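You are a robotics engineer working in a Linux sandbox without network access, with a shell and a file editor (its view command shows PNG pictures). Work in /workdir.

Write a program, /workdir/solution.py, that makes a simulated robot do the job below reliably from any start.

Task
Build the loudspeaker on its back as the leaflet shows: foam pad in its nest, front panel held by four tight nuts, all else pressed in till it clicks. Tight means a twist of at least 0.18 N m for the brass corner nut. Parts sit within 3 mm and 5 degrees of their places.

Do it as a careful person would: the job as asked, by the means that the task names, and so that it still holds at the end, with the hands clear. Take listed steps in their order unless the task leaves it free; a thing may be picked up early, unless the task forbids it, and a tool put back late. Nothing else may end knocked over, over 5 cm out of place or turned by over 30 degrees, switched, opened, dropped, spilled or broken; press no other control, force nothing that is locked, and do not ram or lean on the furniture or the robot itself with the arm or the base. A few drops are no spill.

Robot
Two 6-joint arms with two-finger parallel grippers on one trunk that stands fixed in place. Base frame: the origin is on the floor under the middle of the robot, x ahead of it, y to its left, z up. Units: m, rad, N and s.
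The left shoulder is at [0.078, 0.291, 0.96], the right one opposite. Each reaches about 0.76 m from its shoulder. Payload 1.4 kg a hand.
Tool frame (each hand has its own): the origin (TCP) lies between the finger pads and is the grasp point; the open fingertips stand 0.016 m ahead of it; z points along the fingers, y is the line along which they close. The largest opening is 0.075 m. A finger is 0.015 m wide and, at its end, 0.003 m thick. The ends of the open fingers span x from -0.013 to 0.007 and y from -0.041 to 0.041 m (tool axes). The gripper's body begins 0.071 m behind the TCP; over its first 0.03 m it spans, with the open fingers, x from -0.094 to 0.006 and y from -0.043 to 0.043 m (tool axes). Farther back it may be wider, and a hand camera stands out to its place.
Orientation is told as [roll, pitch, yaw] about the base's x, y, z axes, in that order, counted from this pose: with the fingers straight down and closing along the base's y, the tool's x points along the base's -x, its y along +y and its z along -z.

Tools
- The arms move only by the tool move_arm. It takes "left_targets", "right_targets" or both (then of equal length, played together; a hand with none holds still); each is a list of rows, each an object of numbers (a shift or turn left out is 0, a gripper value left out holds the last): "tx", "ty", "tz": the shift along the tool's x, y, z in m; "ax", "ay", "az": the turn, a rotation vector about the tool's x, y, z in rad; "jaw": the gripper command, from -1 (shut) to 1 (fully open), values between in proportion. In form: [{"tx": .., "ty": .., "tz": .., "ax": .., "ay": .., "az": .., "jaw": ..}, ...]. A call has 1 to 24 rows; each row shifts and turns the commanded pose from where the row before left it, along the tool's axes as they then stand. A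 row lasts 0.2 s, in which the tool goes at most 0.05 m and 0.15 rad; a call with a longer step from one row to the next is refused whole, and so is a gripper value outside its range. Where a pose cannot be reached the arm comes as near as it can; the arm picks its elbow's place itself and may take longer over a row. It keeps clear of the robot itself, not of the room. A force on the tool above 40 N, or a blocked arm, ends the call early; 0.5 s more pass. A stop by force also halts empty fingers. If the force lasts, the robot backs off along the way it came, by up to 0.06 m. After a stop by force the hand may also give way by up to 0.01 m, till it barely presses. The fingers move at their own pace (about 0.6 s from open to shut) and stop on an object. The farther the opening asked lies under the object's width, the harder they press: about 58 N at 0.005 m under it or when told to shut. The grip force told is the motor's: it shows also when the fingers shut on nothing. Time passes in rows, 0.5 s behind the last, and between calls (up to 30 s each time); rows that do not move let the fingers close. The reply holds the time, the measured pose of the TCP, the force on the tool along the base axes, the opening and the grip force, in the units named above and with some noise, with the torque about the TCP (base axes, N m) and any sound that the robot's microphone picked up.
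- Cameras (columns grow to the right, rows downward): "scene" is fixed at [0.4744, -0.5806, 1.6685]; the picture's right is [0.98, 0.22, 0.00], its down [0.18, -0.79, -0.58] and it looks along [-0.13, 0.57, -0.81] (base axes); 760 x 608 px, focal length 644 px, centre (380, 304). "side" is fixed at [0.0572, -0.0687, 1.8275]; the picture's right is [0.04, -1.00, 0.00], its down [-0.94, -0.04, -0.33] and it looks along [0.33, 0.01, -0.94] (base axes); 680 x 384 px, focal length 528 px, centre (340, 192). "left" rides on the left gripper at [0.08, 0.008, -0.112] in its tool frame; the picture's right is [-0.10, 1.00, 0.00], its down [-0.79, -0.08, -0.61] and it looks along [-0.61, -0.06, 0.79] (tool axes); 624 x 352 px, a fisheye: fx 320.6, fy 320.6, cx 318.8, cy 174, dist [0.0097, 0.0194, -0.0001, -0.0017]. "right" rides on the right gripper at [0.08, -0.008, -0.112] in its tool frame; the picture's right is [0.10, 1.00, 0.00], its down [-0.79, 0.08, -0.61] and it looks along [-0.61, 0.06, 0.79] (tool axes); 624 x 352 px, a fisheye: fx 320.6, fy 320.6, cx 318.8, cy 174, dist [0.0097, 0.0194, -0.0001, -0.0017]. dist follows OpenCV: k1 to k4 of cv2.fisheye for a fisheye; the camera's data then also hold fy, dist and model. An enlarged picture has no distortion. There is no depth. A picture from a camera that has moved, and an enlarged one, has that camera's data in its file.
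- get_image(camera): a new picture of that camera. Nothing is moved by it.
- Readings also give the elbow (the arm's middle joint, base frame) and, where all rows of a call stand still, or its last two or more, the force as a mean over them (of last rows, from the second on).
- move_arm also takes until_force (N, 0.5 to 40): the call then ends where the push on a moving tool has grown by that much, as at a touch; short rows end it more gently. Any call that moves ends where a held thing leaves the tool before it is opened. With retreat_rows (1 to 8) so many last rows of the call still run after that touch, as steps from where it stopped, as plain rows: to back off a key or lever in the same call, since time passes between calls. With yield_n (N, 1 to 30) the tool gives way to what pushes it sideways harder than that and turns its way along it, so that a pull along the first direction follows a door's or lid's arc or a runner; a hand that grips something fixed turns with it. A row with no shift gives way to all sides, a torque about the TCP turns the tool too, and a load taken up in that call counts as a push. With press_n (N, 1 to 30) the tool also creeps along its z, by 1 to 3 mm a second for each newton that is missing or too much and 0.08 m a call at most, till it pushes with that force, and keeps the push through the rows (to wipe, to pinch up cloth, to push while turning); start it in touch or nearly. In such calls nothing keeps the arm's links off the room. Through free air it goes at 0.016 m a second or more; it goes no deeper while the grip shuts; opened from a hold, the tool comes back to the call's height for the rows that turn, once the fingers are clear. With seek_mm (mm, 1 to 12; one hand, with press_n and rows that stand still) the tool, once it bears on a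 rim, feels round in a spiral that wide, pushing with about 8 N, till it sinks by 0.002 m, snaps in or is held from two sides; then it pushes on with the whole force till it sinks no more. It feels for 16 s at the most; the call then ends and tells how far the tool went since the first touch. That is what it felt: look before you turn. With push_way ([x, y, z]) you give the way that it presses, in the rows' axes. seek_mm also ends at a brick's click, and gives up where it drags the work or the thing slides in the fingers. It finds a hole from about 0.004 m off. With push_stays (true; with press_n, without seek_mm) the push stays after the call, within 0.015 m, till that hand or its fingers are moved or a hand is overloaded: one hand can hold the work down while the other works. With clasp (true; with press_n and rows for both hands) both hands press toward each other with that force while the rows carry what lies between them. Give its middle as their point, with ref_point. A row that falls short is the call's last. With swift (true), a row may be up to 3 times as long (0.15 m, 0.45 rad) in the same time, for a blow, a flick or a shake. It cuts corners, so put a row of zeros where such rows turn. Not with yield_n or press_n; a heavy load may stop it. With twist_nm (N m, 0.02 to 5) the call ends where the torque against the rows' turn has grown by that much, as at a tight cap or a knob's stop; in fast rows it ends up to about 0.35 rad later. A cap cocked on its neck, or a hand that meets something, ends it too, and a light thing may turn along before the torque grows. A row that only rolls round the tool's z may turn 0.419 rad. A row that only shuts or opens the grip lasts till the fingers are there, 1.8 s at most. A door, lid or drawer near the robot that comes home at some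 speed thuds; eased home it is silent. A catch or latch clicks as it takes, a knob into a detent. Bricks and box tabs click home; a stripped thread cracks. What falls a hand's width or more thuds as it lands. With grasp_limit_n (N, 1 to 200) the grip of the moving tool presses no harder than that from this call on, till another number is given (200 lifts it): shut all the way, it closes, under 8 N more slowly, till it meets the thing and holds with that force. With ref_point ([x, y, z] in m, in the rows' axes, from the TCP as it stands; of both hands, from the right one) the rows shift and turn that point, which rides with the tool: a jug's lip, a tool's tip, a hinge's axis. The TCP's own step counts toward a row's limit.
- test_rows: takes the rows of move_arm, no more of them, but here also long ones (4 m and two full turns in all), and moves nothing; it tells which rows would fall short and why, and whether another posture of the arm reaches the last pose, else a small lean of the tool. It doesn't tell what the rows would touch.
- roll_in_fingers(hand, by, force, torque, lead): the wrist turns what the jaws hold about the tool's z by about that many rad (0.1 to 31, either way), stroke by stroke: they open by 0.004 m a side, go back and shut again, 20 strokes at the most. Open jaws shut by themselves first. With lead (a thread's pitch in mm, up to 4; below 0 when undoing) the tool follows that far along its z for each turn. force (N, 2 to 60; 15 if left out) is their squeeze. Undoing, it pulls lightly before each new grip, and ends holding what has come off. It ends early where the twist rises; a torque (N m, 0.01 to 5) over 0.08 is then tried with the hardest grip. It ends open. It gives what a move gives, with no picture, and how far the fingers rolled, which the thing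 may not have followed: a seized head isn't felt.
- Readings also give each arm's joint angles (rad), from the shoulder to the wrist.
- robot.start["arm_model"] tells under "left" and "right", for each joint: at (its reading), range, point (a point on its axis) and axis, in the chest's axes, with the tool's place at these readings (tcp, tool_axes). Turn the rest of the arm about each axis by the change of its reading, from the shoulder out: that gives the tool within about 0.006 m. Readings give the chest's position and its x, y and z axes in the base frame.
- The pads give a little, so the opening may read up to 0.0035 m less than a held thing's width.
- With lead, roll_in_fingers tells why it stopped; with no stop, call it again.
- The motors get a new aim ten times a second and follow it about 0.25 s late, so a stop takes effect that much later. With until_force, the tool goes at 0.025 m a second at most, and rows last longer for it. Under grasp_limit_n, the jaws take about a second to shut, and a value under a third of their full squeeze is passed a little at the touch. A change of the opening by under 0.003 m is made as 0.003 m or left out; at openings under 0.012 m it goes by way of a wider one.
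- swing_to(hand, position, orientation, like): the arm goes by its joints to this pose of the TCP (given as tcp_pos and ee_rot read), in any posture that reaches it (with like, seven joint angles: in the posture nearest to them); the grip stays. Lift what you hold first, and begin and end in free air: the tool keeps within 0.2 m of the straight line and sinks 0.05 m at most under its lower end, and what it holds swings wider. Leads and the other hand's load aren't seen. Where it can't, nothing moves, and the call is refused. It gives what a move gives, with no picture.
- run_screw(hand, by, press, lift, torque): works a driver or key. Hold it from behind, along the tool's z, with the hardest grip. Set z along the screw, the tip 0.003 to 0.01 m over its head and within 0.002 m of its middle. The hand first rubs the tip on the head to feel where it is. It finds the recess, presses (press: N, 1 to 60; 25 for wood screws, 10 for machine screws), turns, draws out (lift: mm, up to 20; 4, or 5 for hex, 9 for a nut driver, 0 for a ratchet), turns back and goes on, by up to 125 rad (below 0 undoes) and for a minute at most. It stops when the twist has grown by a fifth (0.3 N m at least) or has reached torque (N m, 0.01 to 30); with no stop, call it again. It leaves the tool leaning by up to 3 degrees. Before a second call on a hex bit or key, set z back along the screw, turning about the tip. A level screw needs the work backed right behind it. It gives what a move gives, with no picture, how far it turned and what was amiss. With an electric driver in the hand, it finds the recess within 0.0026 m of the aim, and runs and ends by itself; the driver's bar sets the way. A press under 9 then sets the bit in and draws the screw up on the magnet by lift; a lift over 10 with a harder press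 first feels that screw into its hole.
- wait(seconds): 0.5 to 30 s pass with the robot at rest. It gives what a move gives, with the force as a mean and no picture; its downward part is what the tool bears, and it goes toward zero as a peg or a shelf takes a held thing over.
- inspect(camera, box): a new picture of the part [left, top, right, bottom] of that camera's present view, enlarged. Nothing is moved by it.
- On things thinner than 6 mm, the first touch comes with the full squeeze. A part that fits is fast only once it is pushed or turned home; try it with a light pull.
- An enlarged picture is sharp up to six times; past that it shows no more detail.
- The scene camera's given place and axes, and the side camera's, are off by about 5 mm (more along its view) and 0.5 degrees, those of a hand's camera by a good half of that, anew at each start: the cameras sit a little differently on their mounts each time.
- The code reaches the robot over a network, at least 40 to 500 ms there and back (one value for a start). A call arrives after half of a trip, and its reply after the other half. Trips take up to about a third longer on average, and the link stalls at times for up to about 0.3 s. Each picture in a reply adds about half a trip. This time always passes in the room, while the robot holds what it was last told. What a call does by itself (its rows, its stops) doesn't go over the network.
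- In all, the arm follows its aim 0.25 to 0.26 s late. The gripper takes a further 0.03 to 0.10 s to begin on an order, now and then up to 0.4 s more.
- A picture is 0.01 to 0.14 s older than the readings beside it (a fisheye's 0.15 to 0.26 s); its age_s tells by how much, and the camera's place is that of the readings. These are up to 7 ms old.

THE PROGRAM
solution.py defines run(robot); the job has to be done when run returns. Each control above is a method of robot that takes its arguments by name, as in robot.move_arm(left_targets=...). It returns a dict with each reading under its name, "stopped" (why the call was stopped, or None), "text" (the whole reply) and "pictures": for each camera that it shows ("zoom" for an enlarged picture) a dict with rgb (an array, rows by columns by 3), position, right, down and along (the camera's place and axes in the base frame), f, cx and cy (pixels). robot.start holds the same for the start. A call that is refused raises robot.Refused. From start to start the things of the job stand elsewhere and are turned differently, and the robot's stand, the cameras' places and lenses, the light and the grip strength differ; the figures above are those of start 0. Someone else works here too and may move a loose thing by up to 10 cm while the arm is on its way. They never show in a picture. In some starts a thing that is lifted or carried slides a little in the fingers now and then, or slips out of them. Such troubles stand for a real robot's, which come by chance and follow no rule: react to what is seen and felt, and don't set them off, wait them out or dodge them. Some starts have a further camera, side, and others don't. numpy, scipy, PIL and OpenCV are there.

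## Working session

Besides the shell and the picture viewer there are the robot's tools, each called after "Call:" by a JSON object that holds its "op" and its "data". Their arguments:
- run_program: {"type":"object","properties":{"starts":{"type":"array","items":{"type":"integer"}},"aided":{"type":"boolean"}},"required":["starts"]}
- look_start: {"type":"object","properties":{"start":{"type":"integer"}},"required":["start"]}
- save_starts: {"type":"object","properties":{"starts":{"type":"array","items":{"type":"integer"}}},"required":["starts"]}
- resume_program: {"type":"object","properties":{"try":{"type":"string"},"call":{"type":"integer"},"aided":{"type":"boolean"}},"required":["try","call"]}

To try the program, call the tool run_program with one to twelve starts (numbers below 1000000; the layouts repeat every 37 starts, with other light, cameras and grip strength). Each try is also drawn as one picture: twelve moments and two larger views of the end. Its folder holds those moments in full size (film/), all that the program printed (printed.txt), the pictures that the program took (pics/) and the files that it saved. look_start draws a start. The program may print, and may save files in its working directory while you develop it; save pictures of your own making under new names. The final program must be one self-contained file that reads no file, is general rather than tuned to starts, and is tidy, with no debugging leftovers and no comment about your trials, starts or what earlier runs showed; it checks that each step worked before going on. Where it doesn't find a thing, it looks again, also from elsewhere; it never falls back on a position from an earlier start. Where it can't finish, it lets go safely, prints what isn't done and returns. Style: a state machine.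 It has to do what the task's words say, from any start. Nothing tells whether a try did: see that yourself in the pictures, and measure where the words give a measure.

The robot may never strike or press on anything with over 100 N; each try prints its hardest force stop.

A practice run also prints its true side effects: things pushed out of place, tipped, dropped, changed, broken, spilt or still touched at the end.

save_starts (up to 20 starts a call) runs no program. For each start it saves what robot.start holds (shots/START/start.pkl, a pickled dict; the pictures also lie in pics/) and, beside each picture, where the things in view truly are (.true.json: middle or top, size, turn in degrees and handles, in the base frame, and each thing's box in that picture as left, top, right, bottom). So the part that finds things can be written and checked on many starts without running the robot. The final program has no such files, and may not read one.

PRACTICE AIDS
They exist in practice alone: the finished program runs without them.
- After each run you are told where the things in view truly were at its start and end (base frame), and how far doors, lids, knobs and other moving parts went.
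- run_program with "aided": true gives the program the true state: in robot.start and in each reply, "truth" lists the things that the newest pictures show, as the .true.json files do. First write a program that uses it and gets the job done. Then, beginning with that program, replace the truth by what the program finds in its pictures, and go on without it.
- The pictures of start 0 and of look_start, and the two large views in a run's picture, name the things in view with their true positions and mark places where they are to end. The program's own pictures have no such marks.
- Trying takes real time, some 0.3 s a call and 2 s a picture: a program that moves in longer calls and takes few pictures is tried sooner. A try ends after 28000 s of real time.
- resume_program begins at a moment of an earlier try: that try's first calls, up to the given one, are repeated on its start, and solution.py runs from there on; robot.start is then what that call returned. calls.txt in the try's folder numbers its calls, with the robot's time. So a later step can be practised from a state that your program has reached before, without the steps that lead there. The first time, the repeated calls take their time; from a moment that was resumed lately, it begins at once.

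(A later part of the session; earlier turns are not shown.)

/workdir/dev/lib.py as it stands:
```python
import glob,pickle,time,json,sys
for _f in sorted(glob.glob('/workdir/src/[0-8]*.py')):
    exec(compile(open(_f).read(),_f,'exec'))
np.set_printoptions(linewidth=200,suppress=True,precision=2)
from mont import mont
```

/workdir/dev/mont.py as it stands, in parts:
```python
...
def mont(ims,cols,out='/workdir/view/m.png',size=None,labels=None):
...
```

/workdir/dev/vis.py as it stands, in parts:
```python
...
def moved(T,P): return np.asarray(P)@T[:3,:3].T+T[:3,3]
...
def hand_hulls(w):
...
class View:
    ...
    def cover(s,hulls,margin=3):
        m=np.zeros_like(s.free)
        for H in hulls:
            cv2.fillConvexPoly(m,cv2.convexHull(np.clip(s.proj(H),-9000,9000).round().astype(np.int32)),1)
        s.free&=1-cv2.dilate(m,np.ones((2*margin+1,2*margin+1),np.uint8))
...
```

View /workdir/start0/pics/000_scene.png

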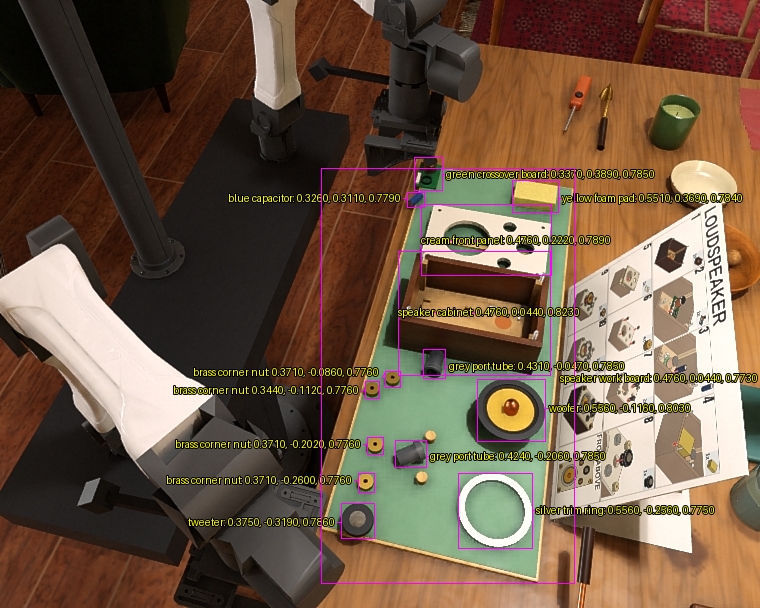

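```bash
cd /workdir && cat solution.py && cat tools_sum.py && python3 tools_sum.py 0 1 2 3 && cat dev/t1.py && ls runs/009_start0 runs/008_start3 && cat start0/pics/000_right.json && python3 -c "
import pickle
s=pickle.load(open('shots/0/start.pkl','rb'))
print(s.keys()); print(s['arm_model']); print(s['text'][:1500])"
```

```text
import sys; sys.path.insert(0,'/workdir/dev')
from base import *
np.set_printoptions(linewidth=200,suppress=True,precision=1)
def run(robot):
    R=Arm(robot,'right'); data=[]
    def rec(tag,r):
        qc=R.k.ik(R.cmd,R.q)[0]; qm=R.k.ik(R.T,R.q)[0]
        data.append((tag,R.cmd.copy(),R.T.copy(),qc,qm,R.F.copy(),np.array(r['right_ft_torque'])))
        print(tag,r['time'],'dp',(R.cmd[:3,3]-R.T[:3,3])*1000,'p',(R.T[:3,3]-p0)*1000,'dq',np.round((qc-qm)*1000),'F',R.F,np.round(r['right_ft_torque'],2).tolist(),r['stopped'] or '')
    def sync():
        q=R.k.ik(R.cmd,R.q)[0]; e=[]
        for sg in (1,-1):
            R.go(R.k.fk(q-sg*0.06*np.array([1,-.7,-.7,1,1,1])),n=2);R.go(R.k.fk(q),n=4,hold=3); e.append(R.T.copy())
        print('  true cmd - assumed',((e[0][:3,3]+e[1][:3,3])/2-R.cmd[:3,3])*1000,(lg(e[0][:3,:3]@R.cmd[:3,:3].T)+lg(e[1][:3,:3]@R.cmd[:3,:3].T))*500)
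    p0=np.array([0.45,-0.31,0.787])
    for tilt in (25,):
        R.swing(lean('right',p0+[0,0,.06],tilt)); R.jaw(-1); sync()
        for dz in (0.015,0,-.01,-.02,-.03,-.04,-.05,-.06):
            r=R.go(lean('right',p0+[0,0,dz],tilt),step=0.01,hold=2); rec('plain',r)
            if r['stopped']: break
        R.go(lean('right',p0+[0,0,.06],tilt)); sync()
        R.swing(lean('right',p0+[0,0,.06],tilt))
        R.go(lean('right',p0+[0,0,.01],tilt),step=0.01)
        r=R.go(lean('right',p0+[0,0,-.03],tilt),step=0.004,until_force=5); rec('until',r); print([l for l in r['text'].split('\n') if not l.startswith(('left','right_','chest'))])
        R.cmd=R.T.copy(); R.go(pose(None,(0,0,.06))@R.cmd); sync()
        R.swing(lean('right',p0+[0,0,.06],tilt))
        R.go(lean('right',p0+[0,0,.005],tilt),step=0.01)
        way=[float(x) for x in R.cmd[:3,:3].T@[0,0,-1]]
        r=R.take(robot.move_arm(right_targets=[{'tx':0.}]*15,press_n=20,push_way=way)); rec('press',r); print([l for l in r['text'].split('\n') if not l.startswith(('left','right_','chest'))])
        r=R.take(robot.wait(seconds=1)); rec('after',r)
        R.cmd=R.T.copy(); R.go(pose(None,(0,0,.06))@R.cmd); sync()
    R.swing(lean('right',(0.42,-0.15,0.92),10))
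    p0=np.array([0.42,-0.026,0.85])
    for dy in (-0.06,-.02,-.01,0,.01,.02,.03):
        r=R.go(lean('right',p0+[0,dy,0],30,az=70),step=0.02,hold=2); rec('cab',r)
        if r['stopped']: break
    R.go(lean('right',p0+[0,-.06,0.05],30,az=70))
    pickle.dump(data,open('data.pkl','wb'))
import json,pickle,glob,numpy as np
import sys
for s in map(int,sys.argv[1:]):
    st=pickle.load(open(f'shots/{s}/start.pkl','rb'))
    things={}
    allt=[]
    for f in glob.glob(f'shots/{s}/pics/*.true.json'):
        for t in json.load(open(f))['things']:
            k=(t['name'],tuple(t['centre']))
            things[k]=t
    print('== start',s,list(st['pictures']), 'scene',np.round(st['pictures']['scene']['position'],2), 'f',st['pictures']['scene']['f'],st['pictures']['scene']['rgb'].shape, 'chest',st['chest position'], 'L',st['left_tcp_pos'],'R',st['right_tcp_pos'])
    b=[t for t in things.values() if t['name']=='speaker work board'][0]
    print('  board',b['centre'],b['yaw'],b['size'])
    a=np.radians(b['yaw']+90)
    R=np.array([[np.cos(a),np.sin(a)],[-np.sin(a),np.cos(a)]])
    out=[]
    for t in sorted(things.values(),key=lambda t:t['name']):
        if t is b: continue
        if 'yaw' not in t: print('   ??',t); continue
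        p=R@(np.array(t['centre'][:2])-b['centre'][:2])
        out.append(f"{t['name'].split()[-1]}({p[0]*1000:.0f},{p[1]*1000:.0f},y{(t['yaw']-b['yaw']+180)%360-180:.0f},t{t['tilt']})")
    print('  ',' '.join(out))
== start 0 ['scene', 'right', 'left', 'side'] scene [ 0.47 -0.58  1.67] f 644.5 (608, 760, 3) chest [-0.0001, 0.0001, 0.9597] L [0.2887, 0.1661, 1.0132] R [0.2746, -0.4472, 1.0089]
  board [0.476, 0.044, 0.773] -90.0 [0.76, 0.3, 0.026]
   capacitor(-150,267,y102,t90) nut(-105,-130,y0,t0) nut(-132,-156,y-80,t0) nut(-105,-246,y0,t0) nut(-105,-304,y0,t0) panel(0,178,y0,t0) board(-139,345,y0,t0) tube(-52,-250,y-55,t84) tube(-45,-91,y176,t84) ring(80,-300,y0,t0) cabinet(0,0,y0,t0) tweeter(-101,-363,y-34,t0) woofer(80,-160,y0,t0) pad(75,325,y0,t0)
== start 1 ['scene', 'right', 'left', 'side'] scene [-0.11  0.19  2.14] f 835.2 (608, 760, 3) chest [0.0, 0.0001, 0.96] L [0.2729, 0.0385, 1.015] R [0.316, -0.2361, 1.0118]
  board [0.476, -0.006, 0.773] -90.0 [0.76, 0.3, 0.026]
   capacitor(-144,22,y62,t90) nut(-129,-99,y-24,t0) nut(-134,-164,y125,t0) nut(-132,-244,y-103,t0) nut(-105,-304,y0,t0) panel(0,178,y0,t0) board(-140,339,y-135,t0) tube(-36,-318,y-36,t86) tube(-63,-224,y-107,t86) ring(80,-300,y0,t0) cabinet(0,0,y0,t0) tweeter(-67,-131,y85,t0) woofer(80,-160,y0,t0) pad(75,325,y0,t0)
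== start 2 ['scene', 'right', 'left', 'side'] scene [0.6  0.08 1.84] f 703.3 (608, 760, 3) chest [0.0001, 0.0, 0.96] L [0.2919, 0.1593, 1.0127] R [0.2995, -0.1444, 1.0117]
  board [0.476, 0.044, 0.773] -90.0 [0.76, 0.3, 0.026]
   capacitor(-26,372,y69,t90) nut(-105,-130,y0,t0) nut(-105,-188,y0,t0) nut(-105,-246,y0,t0) nut(-105,-304,y0,t0) panel(0,178,y0,t0) board(-148,331,y-147,t0) tube(-78,-373,y80,t91) tube(-24,-368,y-27,t83) ring(80,-300,y0,t0) cabinet(0,0,y0,t0) tweeter(-65,-155,y-73,t0) woofer(80,-160,y0,t0) pad(57,314,y-157,t0)
== start 3 ['scene', 'right', 'left', 'side'] scene [0.06 0.06 1.87] f 745.3 (608, 760, 3) chest [0.0001, -0.0002, 0.96] L [0.2682, 0.0557, 1.0139] R [0.3203, -0.231, 1.0123]
  board [0.376, -0.006, 0.773] -90.0 [0.76, 0.3, 0.026]
   capacitor(-141,196,y-6,t90) nut(-103,-106,y95,t0) nut(-102,-171,y-119,t0) nut(-105,-246,y0,t0) nut(-105,-304,y0,t0) panel(0,178,y0,t0) board(-25,371,y-35,t0) tube(-56,-353,y118,t84) tube(-80,-224,y-104,t84) leaflet(256,-89,y-1,t0) ring(80,-300,y0,t0) cabinet(0,0,y0,t0) tweeter(-38,-106,y-132,t0) woofer(80,-160,y0,t0) pad(75,325,y0,t0)
from lib import *
P=pickle.load(open('poses.pkl','rb'))
for run in ('008_start3','008_start5'):
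    st=pickle.load(open(f'../shots/{run[-1]}/start.pkl','rb'))
    for side in ('left','right'):
        ch=Chain(st,side); D=[d for d in P if d['run']==run and d['side']==side]
        print('ik vs read',np.abs([ch.exact(d['T'])-d['q'] for d in D]).max(0)*1000,np.abs([ch.solve(d['T'])[0]-d['q'] for d in D]).max(0)*1000, 'fk',np.abs([gap(ch.links(d['q'])[0],d['T']) for d in D]).max(0)*1000)
        cal=Calibration(ch); errs=[]
        for d in D:
            q=ch.exact(d['T']); s=np.sign(ch.exact(d['cmd'])-q); T=d['fix']@d['T']
            e=gap(cal.true(q,s),T); errs.append((np.linalg.norm(e[:3])*1000,np.linalg.norm(e[3:])*1000))
            cal.learn(q,s,T,np.eye(6)*1e-8)
        print(np.array(errs).T.round(1)); print(np.abs(cal.joints(cal.true(q,s),s)-q).max())
runs/008_start3:
calls.txt
data.pkl
film
film.png
pics
printed.txt
solution.py

runs/009_start0:
calls.txt
data.pkl
film
film.png
pics
printed.txt
solution.py
{"position": [0.1945, -0.452, 1.1214], "right": [-0.081, 0.9967, -0.0126], "down": [0.7933, 0.0721, 0.6046], "along": [0.6034, 0.0389, -0.7965], "f": 320.6, "cx": 318.8, "cy": 174.0, "fy": 320.6, "dist": [0.0097, 0.0194, -0.0001, -0.0017], "model": "fisheye", "age_s": 0.212}dict_keys(['stopped', 'text', 'time', 'left_tcp_pos', 'left_ee_rot', 'left_force', 'left_ft_torque', 'left_gripper_width', 'left_grasp_force', 'left_joint angles', 'left_elbow', 'right_tcp_pos', 'right_ee_rot', 'right_force', 'right_ft_torque', 'right_gripper_width', 'right_grasp_force', 'right_joint angles', 'right_elbow', 'chest position', 'chest axes', 'pictures', 'arm_model'])
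{'left': {'at': [0.45274, 0.12165, 0.00017, 1.56469, 1.44862, 1.5605, 0.44122], 'range': [[-2.58309, 3.01942], [-1.53589, 2.05949], [0.0, 0.0], [0.03491, 3.05433], [-1.53589, 1.53589], [0.03491, 3.10669], [-2.05949, 2.05949]], 'point': [[0.06, 0.3, -0.0409], [0.078, 0.2912, 0.0], [0.078, 0.2912, 0.0], [0.1068, 0.2772, 0.2621], [0.3318, 0.1677, 0.2934], [0.3678, 0.1503, 0.2197], [0.3323, 0.1671, 0.1841]], 'axis': [[0.0, 0.0, -1.0], [0.4374, 0.8993, 0.0], [0.0, 0.0, 0.0], [0.4374, 0.8993, 0.0], [0.4374, 0.8993, 0.0], [0.8992, -0.4374, 0.0067], [-0.0015, 0.0121, 0.9999]], 'slides': [False, False, False, False, False, False, False], 'tcp': [0.2885, 0.166, 0.0531], 'tool_axes': [[-0.9999, 0.0116, -0.0016], [0.0116, 0.9999, -0.0121], [0.0015, -0.0121, -0.9999]]}, 'right': {'at': [-0.51051, 0.10332, 0.0, 1.60361, 1.43501, 1.58773, -0.49428], 'range': [[-2.58309, 3.01942], [-1.53589, 2.05949], [0.0, 0.0], [0.03491, 3.05433], [-1.53589, 1.53589], [0.03491, 3.10669], [-2.05949, 2.05949]], 'point': [[0.06, -0.3, -0.0409], [0.0775, -0.3098, 0.0], [0.0775, -0.3098, 0.0], [0.1012, -0.323, 0.2626], [0.3201, -0.4456, 0.2888], [0.3545, -0.4649, 0.2148], [0.3197, -0.4462, 0.1795]], 'axis': [[0.0, 0.0, 1.0], [0.4886, 0.8725, 0.0], [0.0, 0.0, 0.0], [0.4886, 0.8725, 0.0], [0.4886, 0.8725, 0.0], [-0.8725, 0.4886, 0.0003], [-0.0085, -0.0145, -0.9999]], 'slides': [False, False, False, False, False, False, False], 'tcp': [0.2746, -0.4473, 0.0489], 'tool_axes': [[-0.9998, 0.0163, 0.0083], [0.0161, 0.9998, -0.0147], [-0.0085, -0.0145, -0.9999]]}}
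time: 0.0
left_tcp_pos: [0.2887, 0.1661, 1.0132]
left_ee_rot: [-0.012, -0.001, -0.012]
left_force: [0.1, 1.1, -1.2]
left_ft_torque: [-0.02, 0.01, 0.01]
left_gripper_width: 0.0749
left_grasp_force: 0.0
left_joint angles: [0.452, 0.122, 0.0, 1.566, 1.449, 1.56, 0.442]
left_elbow: [0.1068, 0.2769, 1.222]
right_tcp_pos: [0.2746, -0.4472, 1.0089]
right_ee_rot: [-0.014, 0.009, -0.016]
right_force: [0.4, 0.3, 0.0]
right_ft_torque: [-0.01, 0.03, -0.03]
right_gripper_width: 0.0749
right_grasp_force: 0.0
right_joint angles: [-0.511, 0.103, 0.0, 1.604, 1.435, 1.588, -0.494]
right_elbow: [0.1011, -0.3229, 1.2231]
chest position: [-0.0001, 0.0001, 0.9597]
chest axes: [[1.0, 0.0, 0.0], [0.0, 1.0, 0.0], [0.0, 0.0, 1.0]]
```

```bash
cd /workdir/dev && python3 -c "
from vis import *; from mont import mont
c,data=pickle.load(open('/workdir/runs/008_start3/data.pkl','rb'))
print(len(data),[(d['side'],round(d['w'],3),d['pic']['f']) for d in data])
ims=[]
for d in [data[1],data[-2]]:
    v=View(d['pic']); v.cover([moved(d['T'],h) for h in hand_hulls(d['w'])])
    img=v.rgb.copy(); e=cv2.morphologyEx(v.free,cv2.MORPH_GRADIENT,np.ones((2,2),np.uint8))>0; img[e]=(0,255,255); ims.append(img)
mont(ims,2,'/workdir/view/a.png')
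"; ls /workdir/runs/005_start0/pics | head -50; cat /workdir/runs/005_start0/solution.py
```

```text
48 [('left', 0.075, 341.0), ('left', 0.075, 341.0), ('left', 0.075, 341.0), ('left', 0.075, 341.0), ('left', 0.075, 341.0), ('left', 0.075, 341.0), ('left', 0.075, 341.0), ('left', 0.075, 341.0), ('left', 0.075, 341.0), ('left', 0.075, 341.0), ('left', 0.075, 341.0), ('left', 0.075, 341.0), ('left', 0.075, 341.0), ('left', 0.075, 341.0), ('left', 0.075, 341.0), ('left', 0.075, 341.0), ('left', 0.075, 341.0), ('left', 0.075, 341.0), ('left', 0.075, 341.0), ('left', 0.075, 341.0), ('left', 0.075, 341.0), ('left', 0.075, 341.0), ('left', 0.075, 341.0), ('left', 0.075, 341.0), ('right', 0.075, 341.0), ('right', 0.075, 341.0), ('right', 0.075, 341.0), ('right', 0.075, 341.0), ('right', 0.075, 341.0), ('right', 0.075, 341.0), ('right', 0.075, 341.0), ('right', 0.075, 341.0), ('right', 0.075, 341.0), ('right', 0.075, 341.0), ('right', 0.075, 341.0), ('right', 0.075, 341.0), ('right', 0.075, 341.0), ('right', 0.075, 341.0), ('right', 0.075, 341.0), ('right', 0.075, 341.0), ('right', 0.075, 341.0), ('right', 0.075, 341.0), ('right', 0.075, 341.0), ('right', 0.075, 341.0), ('right', 0.075, 341.0), ('right', 0.075, 341.0), ('right', 0.075, 341.0), ('right', 0.075, 341.0)]
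000_left.json
000_left.png
000_right.json
000_right.png
000_scene.json
000_scene.png
000_side.json
000_side.png
003_left.json
003_left.png
004_zoom.json
004_zoom.png
005_zoom.json
005_zoom.png
006_zoom.json
006_zoom.png
010_left.json
010_left.png
011_zoom.json
011_zoom.png
014_left.json
014_left.png
015_zoom.json
015_zoom.png
019_left.json
019_left.png
020_zoom.json
020_zoom.png
023_left.json
023_left.png
024_zoom.json
024_zoom.png
028_left.json
028_left.png
029_zoom.json
029_zoom.png
032_left.json
032_left.png
033_zoom.json
033_zoom.png
038_right.json
038_right.png
039_zoom.json
039_zoom.png
042_right.json
042_right.png
043_zoom.json
043_zoom.png
049_right.json
049_right.png
import sys; sys.path.insert(0,'/workdir/dev')
from base import *
def run(robot):
    L=Arm(robot,'left');R=Arm(robot,'right')
    data=[]
    def rec(a,boxes=(None,)):
        a.take(robot.wait(seconds=0.6))
        for b in boxes:
            p=shot(robot,a.side,b)
            data.append(dict(side=a.side,cmd=a.cmd.copy(),T=a.T.copy(),q=a.q.copy(),pic=p,box=b,w=a.w))
            print(len(data)-1,a.side,b,p['rgb'].shape,p['f'],p['cx'],p['cy'],np.round(a.T[:3,3]-a.cmd[:3,3],4),np.round(np.degrees(lg(a.T[:3,:3]@a.cmd[:3,:3].T)),2))
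    B=[140,0,490,350]
    L.swing(lean('left',(0.40,0.1,0.95),0))
    rec(L,(None,B,[0,0,624,352],[219,74,419,274]))
    L.go(lean('left',(0.46,0.044,0.92),10,az=0)); rec(L,(None,B))
    L.go(lean('left',(0.52,0.044,0.89),22,az=0)); rec(L,(None,B))
    L.go(lean('left',(0.50,0.22,0.92),6)); rec(L,(None,B))
    L.go(lean('left',(0.35,0.37,0.83),0)); rec(L,(None,B))
    L.jaw(-1); rec(L,(None,[219,74,419,274]))
    L.jaw(0); rec(L,(None,B))
    L.jaw(1)
    R.swing(lean('right',(0.40,-0.22,0.86),0)); rec(R,(None,B))
    R.go(lean('right',(0.52,-0.18,0.88),10)); rec(R,(None,B))
    R.go(lean('right',(0.40,-0.1,0.97),10));
    L.go(lean('left',(0.45,0.15,0.97),10,az=0));
    R.go(lean('right',(0.45,0.0,0.98),50,az=60)); rec(R,(None,B))
    pickle.dump(data,open('data.pkl','wb'))
```

View /workdir/view/a.png

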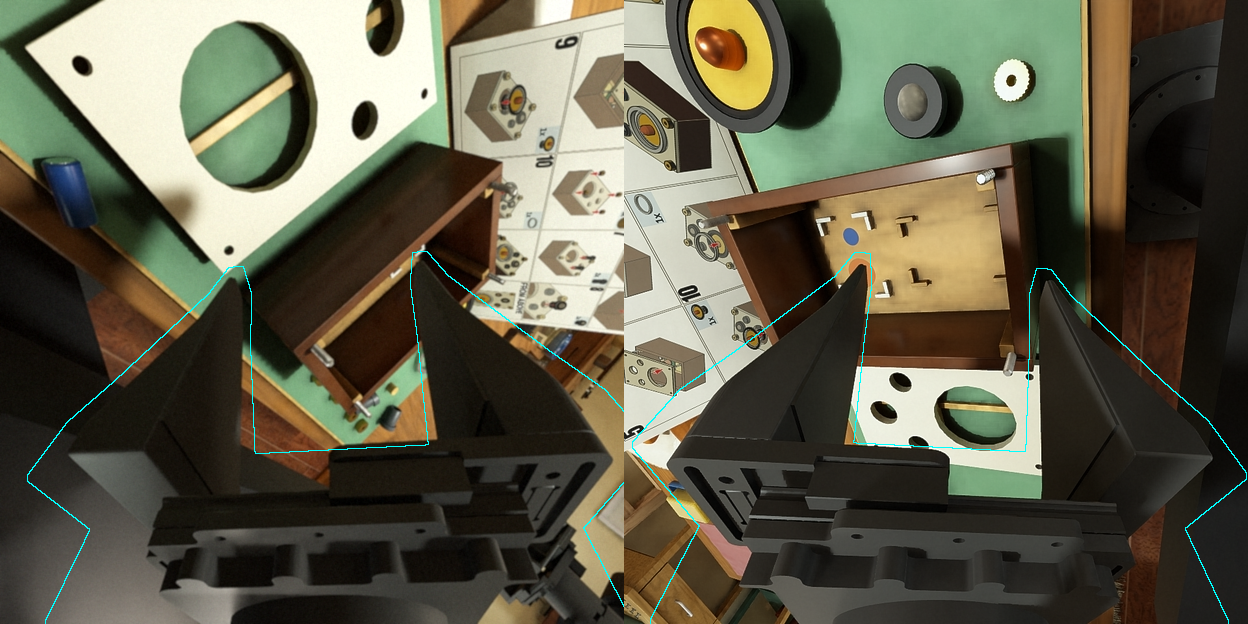

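```bash
cd /workdir && cut -c1-220 runs/009_start0/printed.txt | head -50; cat runs/007_start0/solution.py | head -40; cut -c1-200 runs/007_start0/printed.txt | head -40
```

```text
  true cmd - assumed [-0.7 -0.4 -2.7] [1.  7.3 1.5]
plain 10.3 dp [-4.   0.2 -9.1] p [ 4.  -0.2 24.1] dq [ -4.  19.  12. -15. -12. -10.] F [0.1 0.5 0.9] [0.01, 0.01, -0.02] 
plain 11.7 dp [-4.8  0.2 -7.9] p [ 4.8 -0.2  7.9] dq [ -4.  15.  13. -12. -12. -10.] F [0.3 0.  0.8] [-0.01, 0.05, -0.05] 
plain 13.1 dp [ -5.3   0.2 -11.8] p [ 5.3 -0.2  1.8] dq [ -4.  24.  18. -27. -12. -10.] F [-0.8  0.6  4.1] [-0.03, 0.11, -0.03] 
plain 14.4 dp [ -6.    0.3 -20.9] p [ 6.  -0.3  0.9] dq [ -3.  50.  24. -55. -12. -10.] F [-2.9 -0.2 10.1] [-0.02, 0.09, -0.04] 
plain 15.8 dp [ -7.7   0.3 -30. ] p [ 7.7 -0.3  0. ] dq [ -3.  75.  28. -77. -11.  -8.] F [-6.   0.4 19.1] [0.02, 0.12, -0.02] 
plain 17.2 dp [ -8.4   0.5 -39.3] p [ 8.4 -0.5 -0.7] dq [  -4.  102.   34. -108.  -14.   -9.] F [-9.4  0.3 27. ] [0.01, 0.19, -0.06] 
plain 18.6 dp [-12.9   0.3 -46.9] p [12.9 -0.3 -3.1] dq [  -5.  122.   35. -112.  -13.   -8.] F [-11.8   0.4  30.4] [0.03, 0.23, -0.03] 
plain 19.8 dp [-25.6   0.9 -54.6] p [25.6 -0.9 -5.4] dq [ -3. 134.  37. -75. -11.  -7.] F [-9.4  0.7 24.4] [0.03, 0.05, -0.05] 
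  true cmd - assumed [-0.6  0.6 -0.2] [0.5 5.4 3.3]
STOP stopped in row 8 (right hand): the force on the tool changed by as much as was asked; the commanded pose now lies on the row's line, as far along as the tool got
until 31.4 dp [ -5.3  -0.8 -32.4] p [5.3 0.8 2.4] dq [ -8.  84.  30. -96. -17. -12.] F [-0.9 -0.4  5.2] [0.02, 0.0, -0.04] stopped in row 8 (right hand): the force on the tool changed by as much as was asked; the command
['time: 31.4', "right joints allow a turn about the tool's z of: [2.094, -2.094]", "stopped in row 8 (right hand): the force on the tool changed by as much as was asked; the commanded pose now lies on the row's line, as 
  true cmd - assumed [-1.1  0.3 -1.1] [ 2.8  5.5 -0.3]
press 44.4 dp [-8.3  0.4  5. ] p [ 8.3 -0.4  0. ] dq [ -3. -24.   3.  47. -11. -13.] F [-7.2  0.  20.7] [0.02, 0.17, -0.03] 
['time: 44.4', "right joints allow a turn about the tool's z of: [2.094, -2.094]"]
after 46.0 dp [-8.4  0.4  5. ] p [ 8.4 -0.4  0. ] dq [ -3. -24.   3.  47. -11. -13.] F [-6.8  0.  20.5] [-0.02, 0.16, -0.04] 
  true cmd - assumed [-11.4   1.1 -38.2] [ 5.3 40.4 13.4]
cab 56.4 dp [-2.3  5.1  1.4] p [  2.3 -65.1  -1.4] dq [  8.  -7.   9. -11. -17. -14.] F [1.8 0.3 0.1] [-0.03, 0.0, -0.07] 
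cab 57.8 dp [ 7.7  3.1 -1.8] p [ -7.7 -23.1   1.8] dq [  1.  25. -29.  -5.  13.  12.] F [-1.8 -1.2  0.5] [-0.03, -0.01, 0.03] 
cab 59.0 dp [ 5.3  4.8 -2.1] p [ -5.3 -14.8   2.1] dq [  7.  25. -29.  -1.  14.  14.] F [-3.3 -0.9 -0.2] [0.01, 0.04, 0.04] 
cab 60.1 dp [ 3.   9.6 -3.1] p [-3.  -9.6  3.1] dq [ 15.  27. -25. -12.   4.  16.] F [-4.  -4.   0.7] [0.06, -0.06, 0.04] 
cab 61.3 dp [ 3.5 18.9 -3.8] p [-3.5 -8.9  3.8] dq [ 23.  34. -27. -40. -17.  17.] F [-3.4 -6.9  3.1] [0.11, -0.05, 0.02] 
cab 62.5 dp [ 4.1 25.1 -5.1] p [-4.1 -5.1  5.1] dq [ 25.  41. -28. -61. -36.  15.] F [-3.2 -8.5  4.4] [0.16, -0.01, 0.01] 
cab 63.6 dp [ 3.8 29.3 -6.1] p [-3.8  0.7  6.1] dq [ 30.  42. -22. -82. -43.  18.] F [-4.2 -7.9  5.5] [0.11, -0.03, 0.06] 
import sys; sys.path.insert(0,'/workdir/dev')
from base import *
def run(robot):
    L=Arm(robot,'left')
    data=[]
    L.swing(lean('left',(0.50,0.3,0.93),20))
    qc,_=L.k.ik(L.cmd,L.q)
    print(qc)
    def step(q,tag,hold=0):
        r=L.go(L.k.fk(q),hold=hold)
        qm,_=L.k.ik(L.T,L.q)
        data.append((tag,r['time'],q.copy(),L.q.copy(),qm,L.F.copy(),np.array(r['left_ft_torque'])))
    sc=np.array([1,1,1,2,2,2.])
    # all joints together, triangle wave
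    seq=list(range(0,13))+list(range(11,-13,-1))+list(range(-11,1))
    for i in seq: step(qc+sc*0.003*i,'tri')
    for k in range(4): 
        r=L.take(robot.wait(seconds=1.0)); data.append(('wait',r['time'],qc.copy(),L.q.copy(),L.k.ik(L.T,L.q)[0],L.F.copy(),np.array(r['left_ft_torque'])))
    for a in (0.05,-0.05,0.03,-0.03,0.02,-0.02,0.1,-0.1):
        step(qc+sc*a*np.array([1,-1,1,1,1,1]),'jump')
        for k in range(2):
            r=L.take(robot.wait(seconds=0.5)); data.append(('wait',r['time'],data[-1][2],L.q.copy(),L.k.ik(L.T,L.q)[0],L.F.copy(),np.array(r['left_ft_torque'])))
    pickle.dump((qc,data),open('data.pkl','wb'))
[1.06211994e-04 5.05547868e-01 1.38431122e+00 9.02657190e-01
 1.57075383e+00 1.48588087e-04]
```

```bash
cd /workdir && python3 - <<'E'
import pickle,numpy as np,cv2
import sys; sys.path.insert(0,'dev')
np.set_printoptions(linewidth=200,suppress=True,precision=0)
for s in (0,3):
    qc,data=pickle.load(open(f'runs/007_start{s}/data.pkl','rb'))
    D=[d for d in data if d[0]=='tri']
    C=np.array([d[2]-qc for d in D])*1000; Q=np.array([d[4]-qc for d in D])*1000
    for j in range(6): print(j,(C-Q)[8:,j].round().astype(int).tolist())
    for d in data:
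        if d[0]!='tri' and s==0: print(d[0],(d[2]-qc)*1000,(d[2]-d[4])*1000)
E
```

```text
0 [10, 10, 8, 8, 6, 3, 1, -1, 0, -3, -5, -8, -10, -9, -12, -8, -11, -10, -6, -10, -10, -9, -10, -10, -8, -8, -10, -8, -7, -5, -2, 0, 2, 3, 5, 8, 9, 11, 9, 10, 8]
1 [24, 23, 19, 21, 22, 19, 16, 13, 10, 7, 4, 2, 0, -4, -7, -10, -13, -16, -17, -20, -24, -25, -27, -29, -28, -30, -33, -33, -28, -21, -20, -18, -14, -13, -9, -6, -6, -1, 1, 5, 7]
2 [6, 9, 11, 13, 14, 11, 9, 7, 4, 1, -2, -6, -9, -12, -14, -10, -14, -17, -23, -17, -19, -24, -18, -19, -24, -15, -13, -15, -19, -18, -12, -11, -9, -3, -1, 1, 8, 7, 11, 14, 15]
3 [25, 22, 19, 14, 13, 7, 0, -7, -12, -14, -18, -20, -14, -19, -19, -24, -19, -14, -13, -18, -17, -12, -13, -14, -14, -21, -23, -22, -12, -2, 0, 9, 15, 19, 22, 22, 14, 20, 17, 18, 18]
4 [12, 11, 13, 12, 12, 6, 0, -4, -8, -13, -12, -10, -13, -12, -15, -12, -15, -12, -9, -14, -13, -12, -10, -14, -11, -11, -16, -12, -11, -7, -1, 5, 11, 9, 9, 12, 10, 14, 11, 11, 9]
5 [13, 11, 10, 10, 9, 4, -2, -7, -13, -13, -12, -15, -13, -13, -15, -14, -10, -10, -10, -16, -17, -13, -13, -12, -14, -17, -13, -11, -12, -6, 1, 6, 11, 12, 12, 10, 14, 15, 15, 17, 9]
wait [0. 0. 0. 0. 0. 0.] [ 9.  7. 13. 19. 10. 10.]
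wait [0. 0. 0. 0. 0. 0.] [ 9.  7. 13. 19. 10. 10.]
wait [0. 0. 0. 0. 0. 0.] [ 9.  7. 13. 19. 10. 10.]
wait [0. 0. 0. 0. 0. 0.] [ 9.  7. 13. 19. 10. 10.]
jump [ 50. -50.  50. 100. 100. 100.] [ 11. -40.  10.  34.  32.  35.]
wait [ 50. -50.  50. 100. 100. 100.] [ 10. -30.   9.  21.  14.  17.]
wait [ 50. -50.  50. 100. 100. 100.] [ 10. -30.   9.  21.  14.  17.]
jump [ -50.   50.  -50. -100. -100. -100.] [  2.  18.   2. -34. -21. -17.]
wait [ -50.   50.  -50. -100. -100. -100.] [  2.  17.   2. -30.  -6.  -6.]
wait [ -50.   50.  -50. -100. -100. -100.] [  2.  17.   2. -30.  -6.  -6.]
jump [ 30. -30.  30.  60.  60.  60.] [  8. -41.  24.  20.  32.  36.]
wait [ 30. -30.  30.  60.  60.  60.] [  9. -30.  22.  13.  15.  19.]
wait [ 30. -30.  30.  60.  60.  60.] [  9. -30.  22.  13.  15.  19.]
jump [-30.  30. -30. -60. -60. -60.] [ -8.  20.  -5. -31. -29. -24.]
wait [-30.  30. -30. -60. -60. -60.] [ -7.  19.  -8. -13. -13. -10.]
wait [-30.  30. -30. -60. -60. -60.] [ -7.  19.  -8. -13. -13. -10.]
jump [ 20. -20.  20.  40.  40.  40.] [ 12. -28.   6.  30.  21.  25.]
wait [ 20. -20.  20.  40.  40.  40.] [ 10. -31.  11.  19.   7.  13.]
wait [ 20. -20.  20.  40.  40.  40.] [ 10. -31.  11.  19.   7.  13.]
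jump [-20.  20. -20. -40. -40. -40.] [ -4.   9. -15. -24. -12. -14.]
wait [-20.  20. -20. -40. -40. -40.] [ -4.   9. -15. -23.  -9.  -8.]
wait [-20.  20. -20. -40. -40. -40.] [ -4.   9. -15. -23.  -9.  -8.]
jump [ 100. -100.  100.  200.  200.  200.] [  4. -20.  10.  32.  31.  30.]
wait [ 100. -100.  100.  200.  200.  200.] [  4. -18.   5.  12.  12.  10.]
wait [ 100. -100.  100.  200.  200.  200.] [  4. -18.   5.  12.  12.  10.]
jump [-100.  100. -100. -200. -200. -200.] [ -3.  23. -22. -23. -30. -21.]
wait [-100.  100. -100. -200. -200. -200.] [ -2.  24. -23. -15. -12.  -9.]
wait [-100.  100. -100. -200. -200. -200.] [ -2.  24. -23. -15. -12.  -9.]
0 [8, 8, 6, 8, 8, 5, 2, 2, 1, -1, -4, -7, -10, -6, -4, -7, -8, -7, -9, -6, -9, -8, -11, -9, -7, -5, -9, -5, -7, -4, -2, -2, 0, 2, 5, 8, 7, 6, 7, 5, 8]
1 [25, 27, 25, 26, 25, 21, 18, 15, 13, 10, 5, 3, 0, -1, -5, -8, -12, -14, -15, -20, -23, -25, -28, -29, -33, -31, -29, -31, -34, -27, -23, -21, -17, -14, -12, -9, -7, -4, -1, 2, 4]
2 [14, 10, 10, 9, 9, 7, 4, 1, -3, -5, -5, -8, -12, -18, -18, -16, -15, -17, -18, -15, -18, -21, -23, -17, -14, -18, -15, -20, -20, -18, -14, -11, -10, -9, -4, 0, 3, 5, 8, 10, 12]
3 [14, 19, 17, 18, 18, 7, 1, -5, -10, -16, -15, -14, -18, -13, -15, -19, -18, -14, -17, -21, -17, -10, -12, -15, -20, -17, -18, -20, -21, -8, -2, 6, 13, 18, 17, 21, 18, 19, 16, 12, 16]
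4 [16, 17, 14, 14, 13, 7, 1, -3, -7, -12, -17, -17, -18, -17, -11, -15, -16, -16, -19, -14, -16, -15, -18, -17, -16, -13, -19, -16, -15, -8, -4, 0, 6, 8, 11, 16, 14, 12, 15, 13, 15]
5 [13, 19, 15, 13, 14, 7, 3, -4, -8, -12, -15, -15, -15, -18, -13, -12, -14, -17, -17, -15, -15, -12, -20, -18, -16, -16, -17, -15, -17, -8, -3, 2, 8, 10, 14, 15, 16, 15, 11, 11, 16]
```

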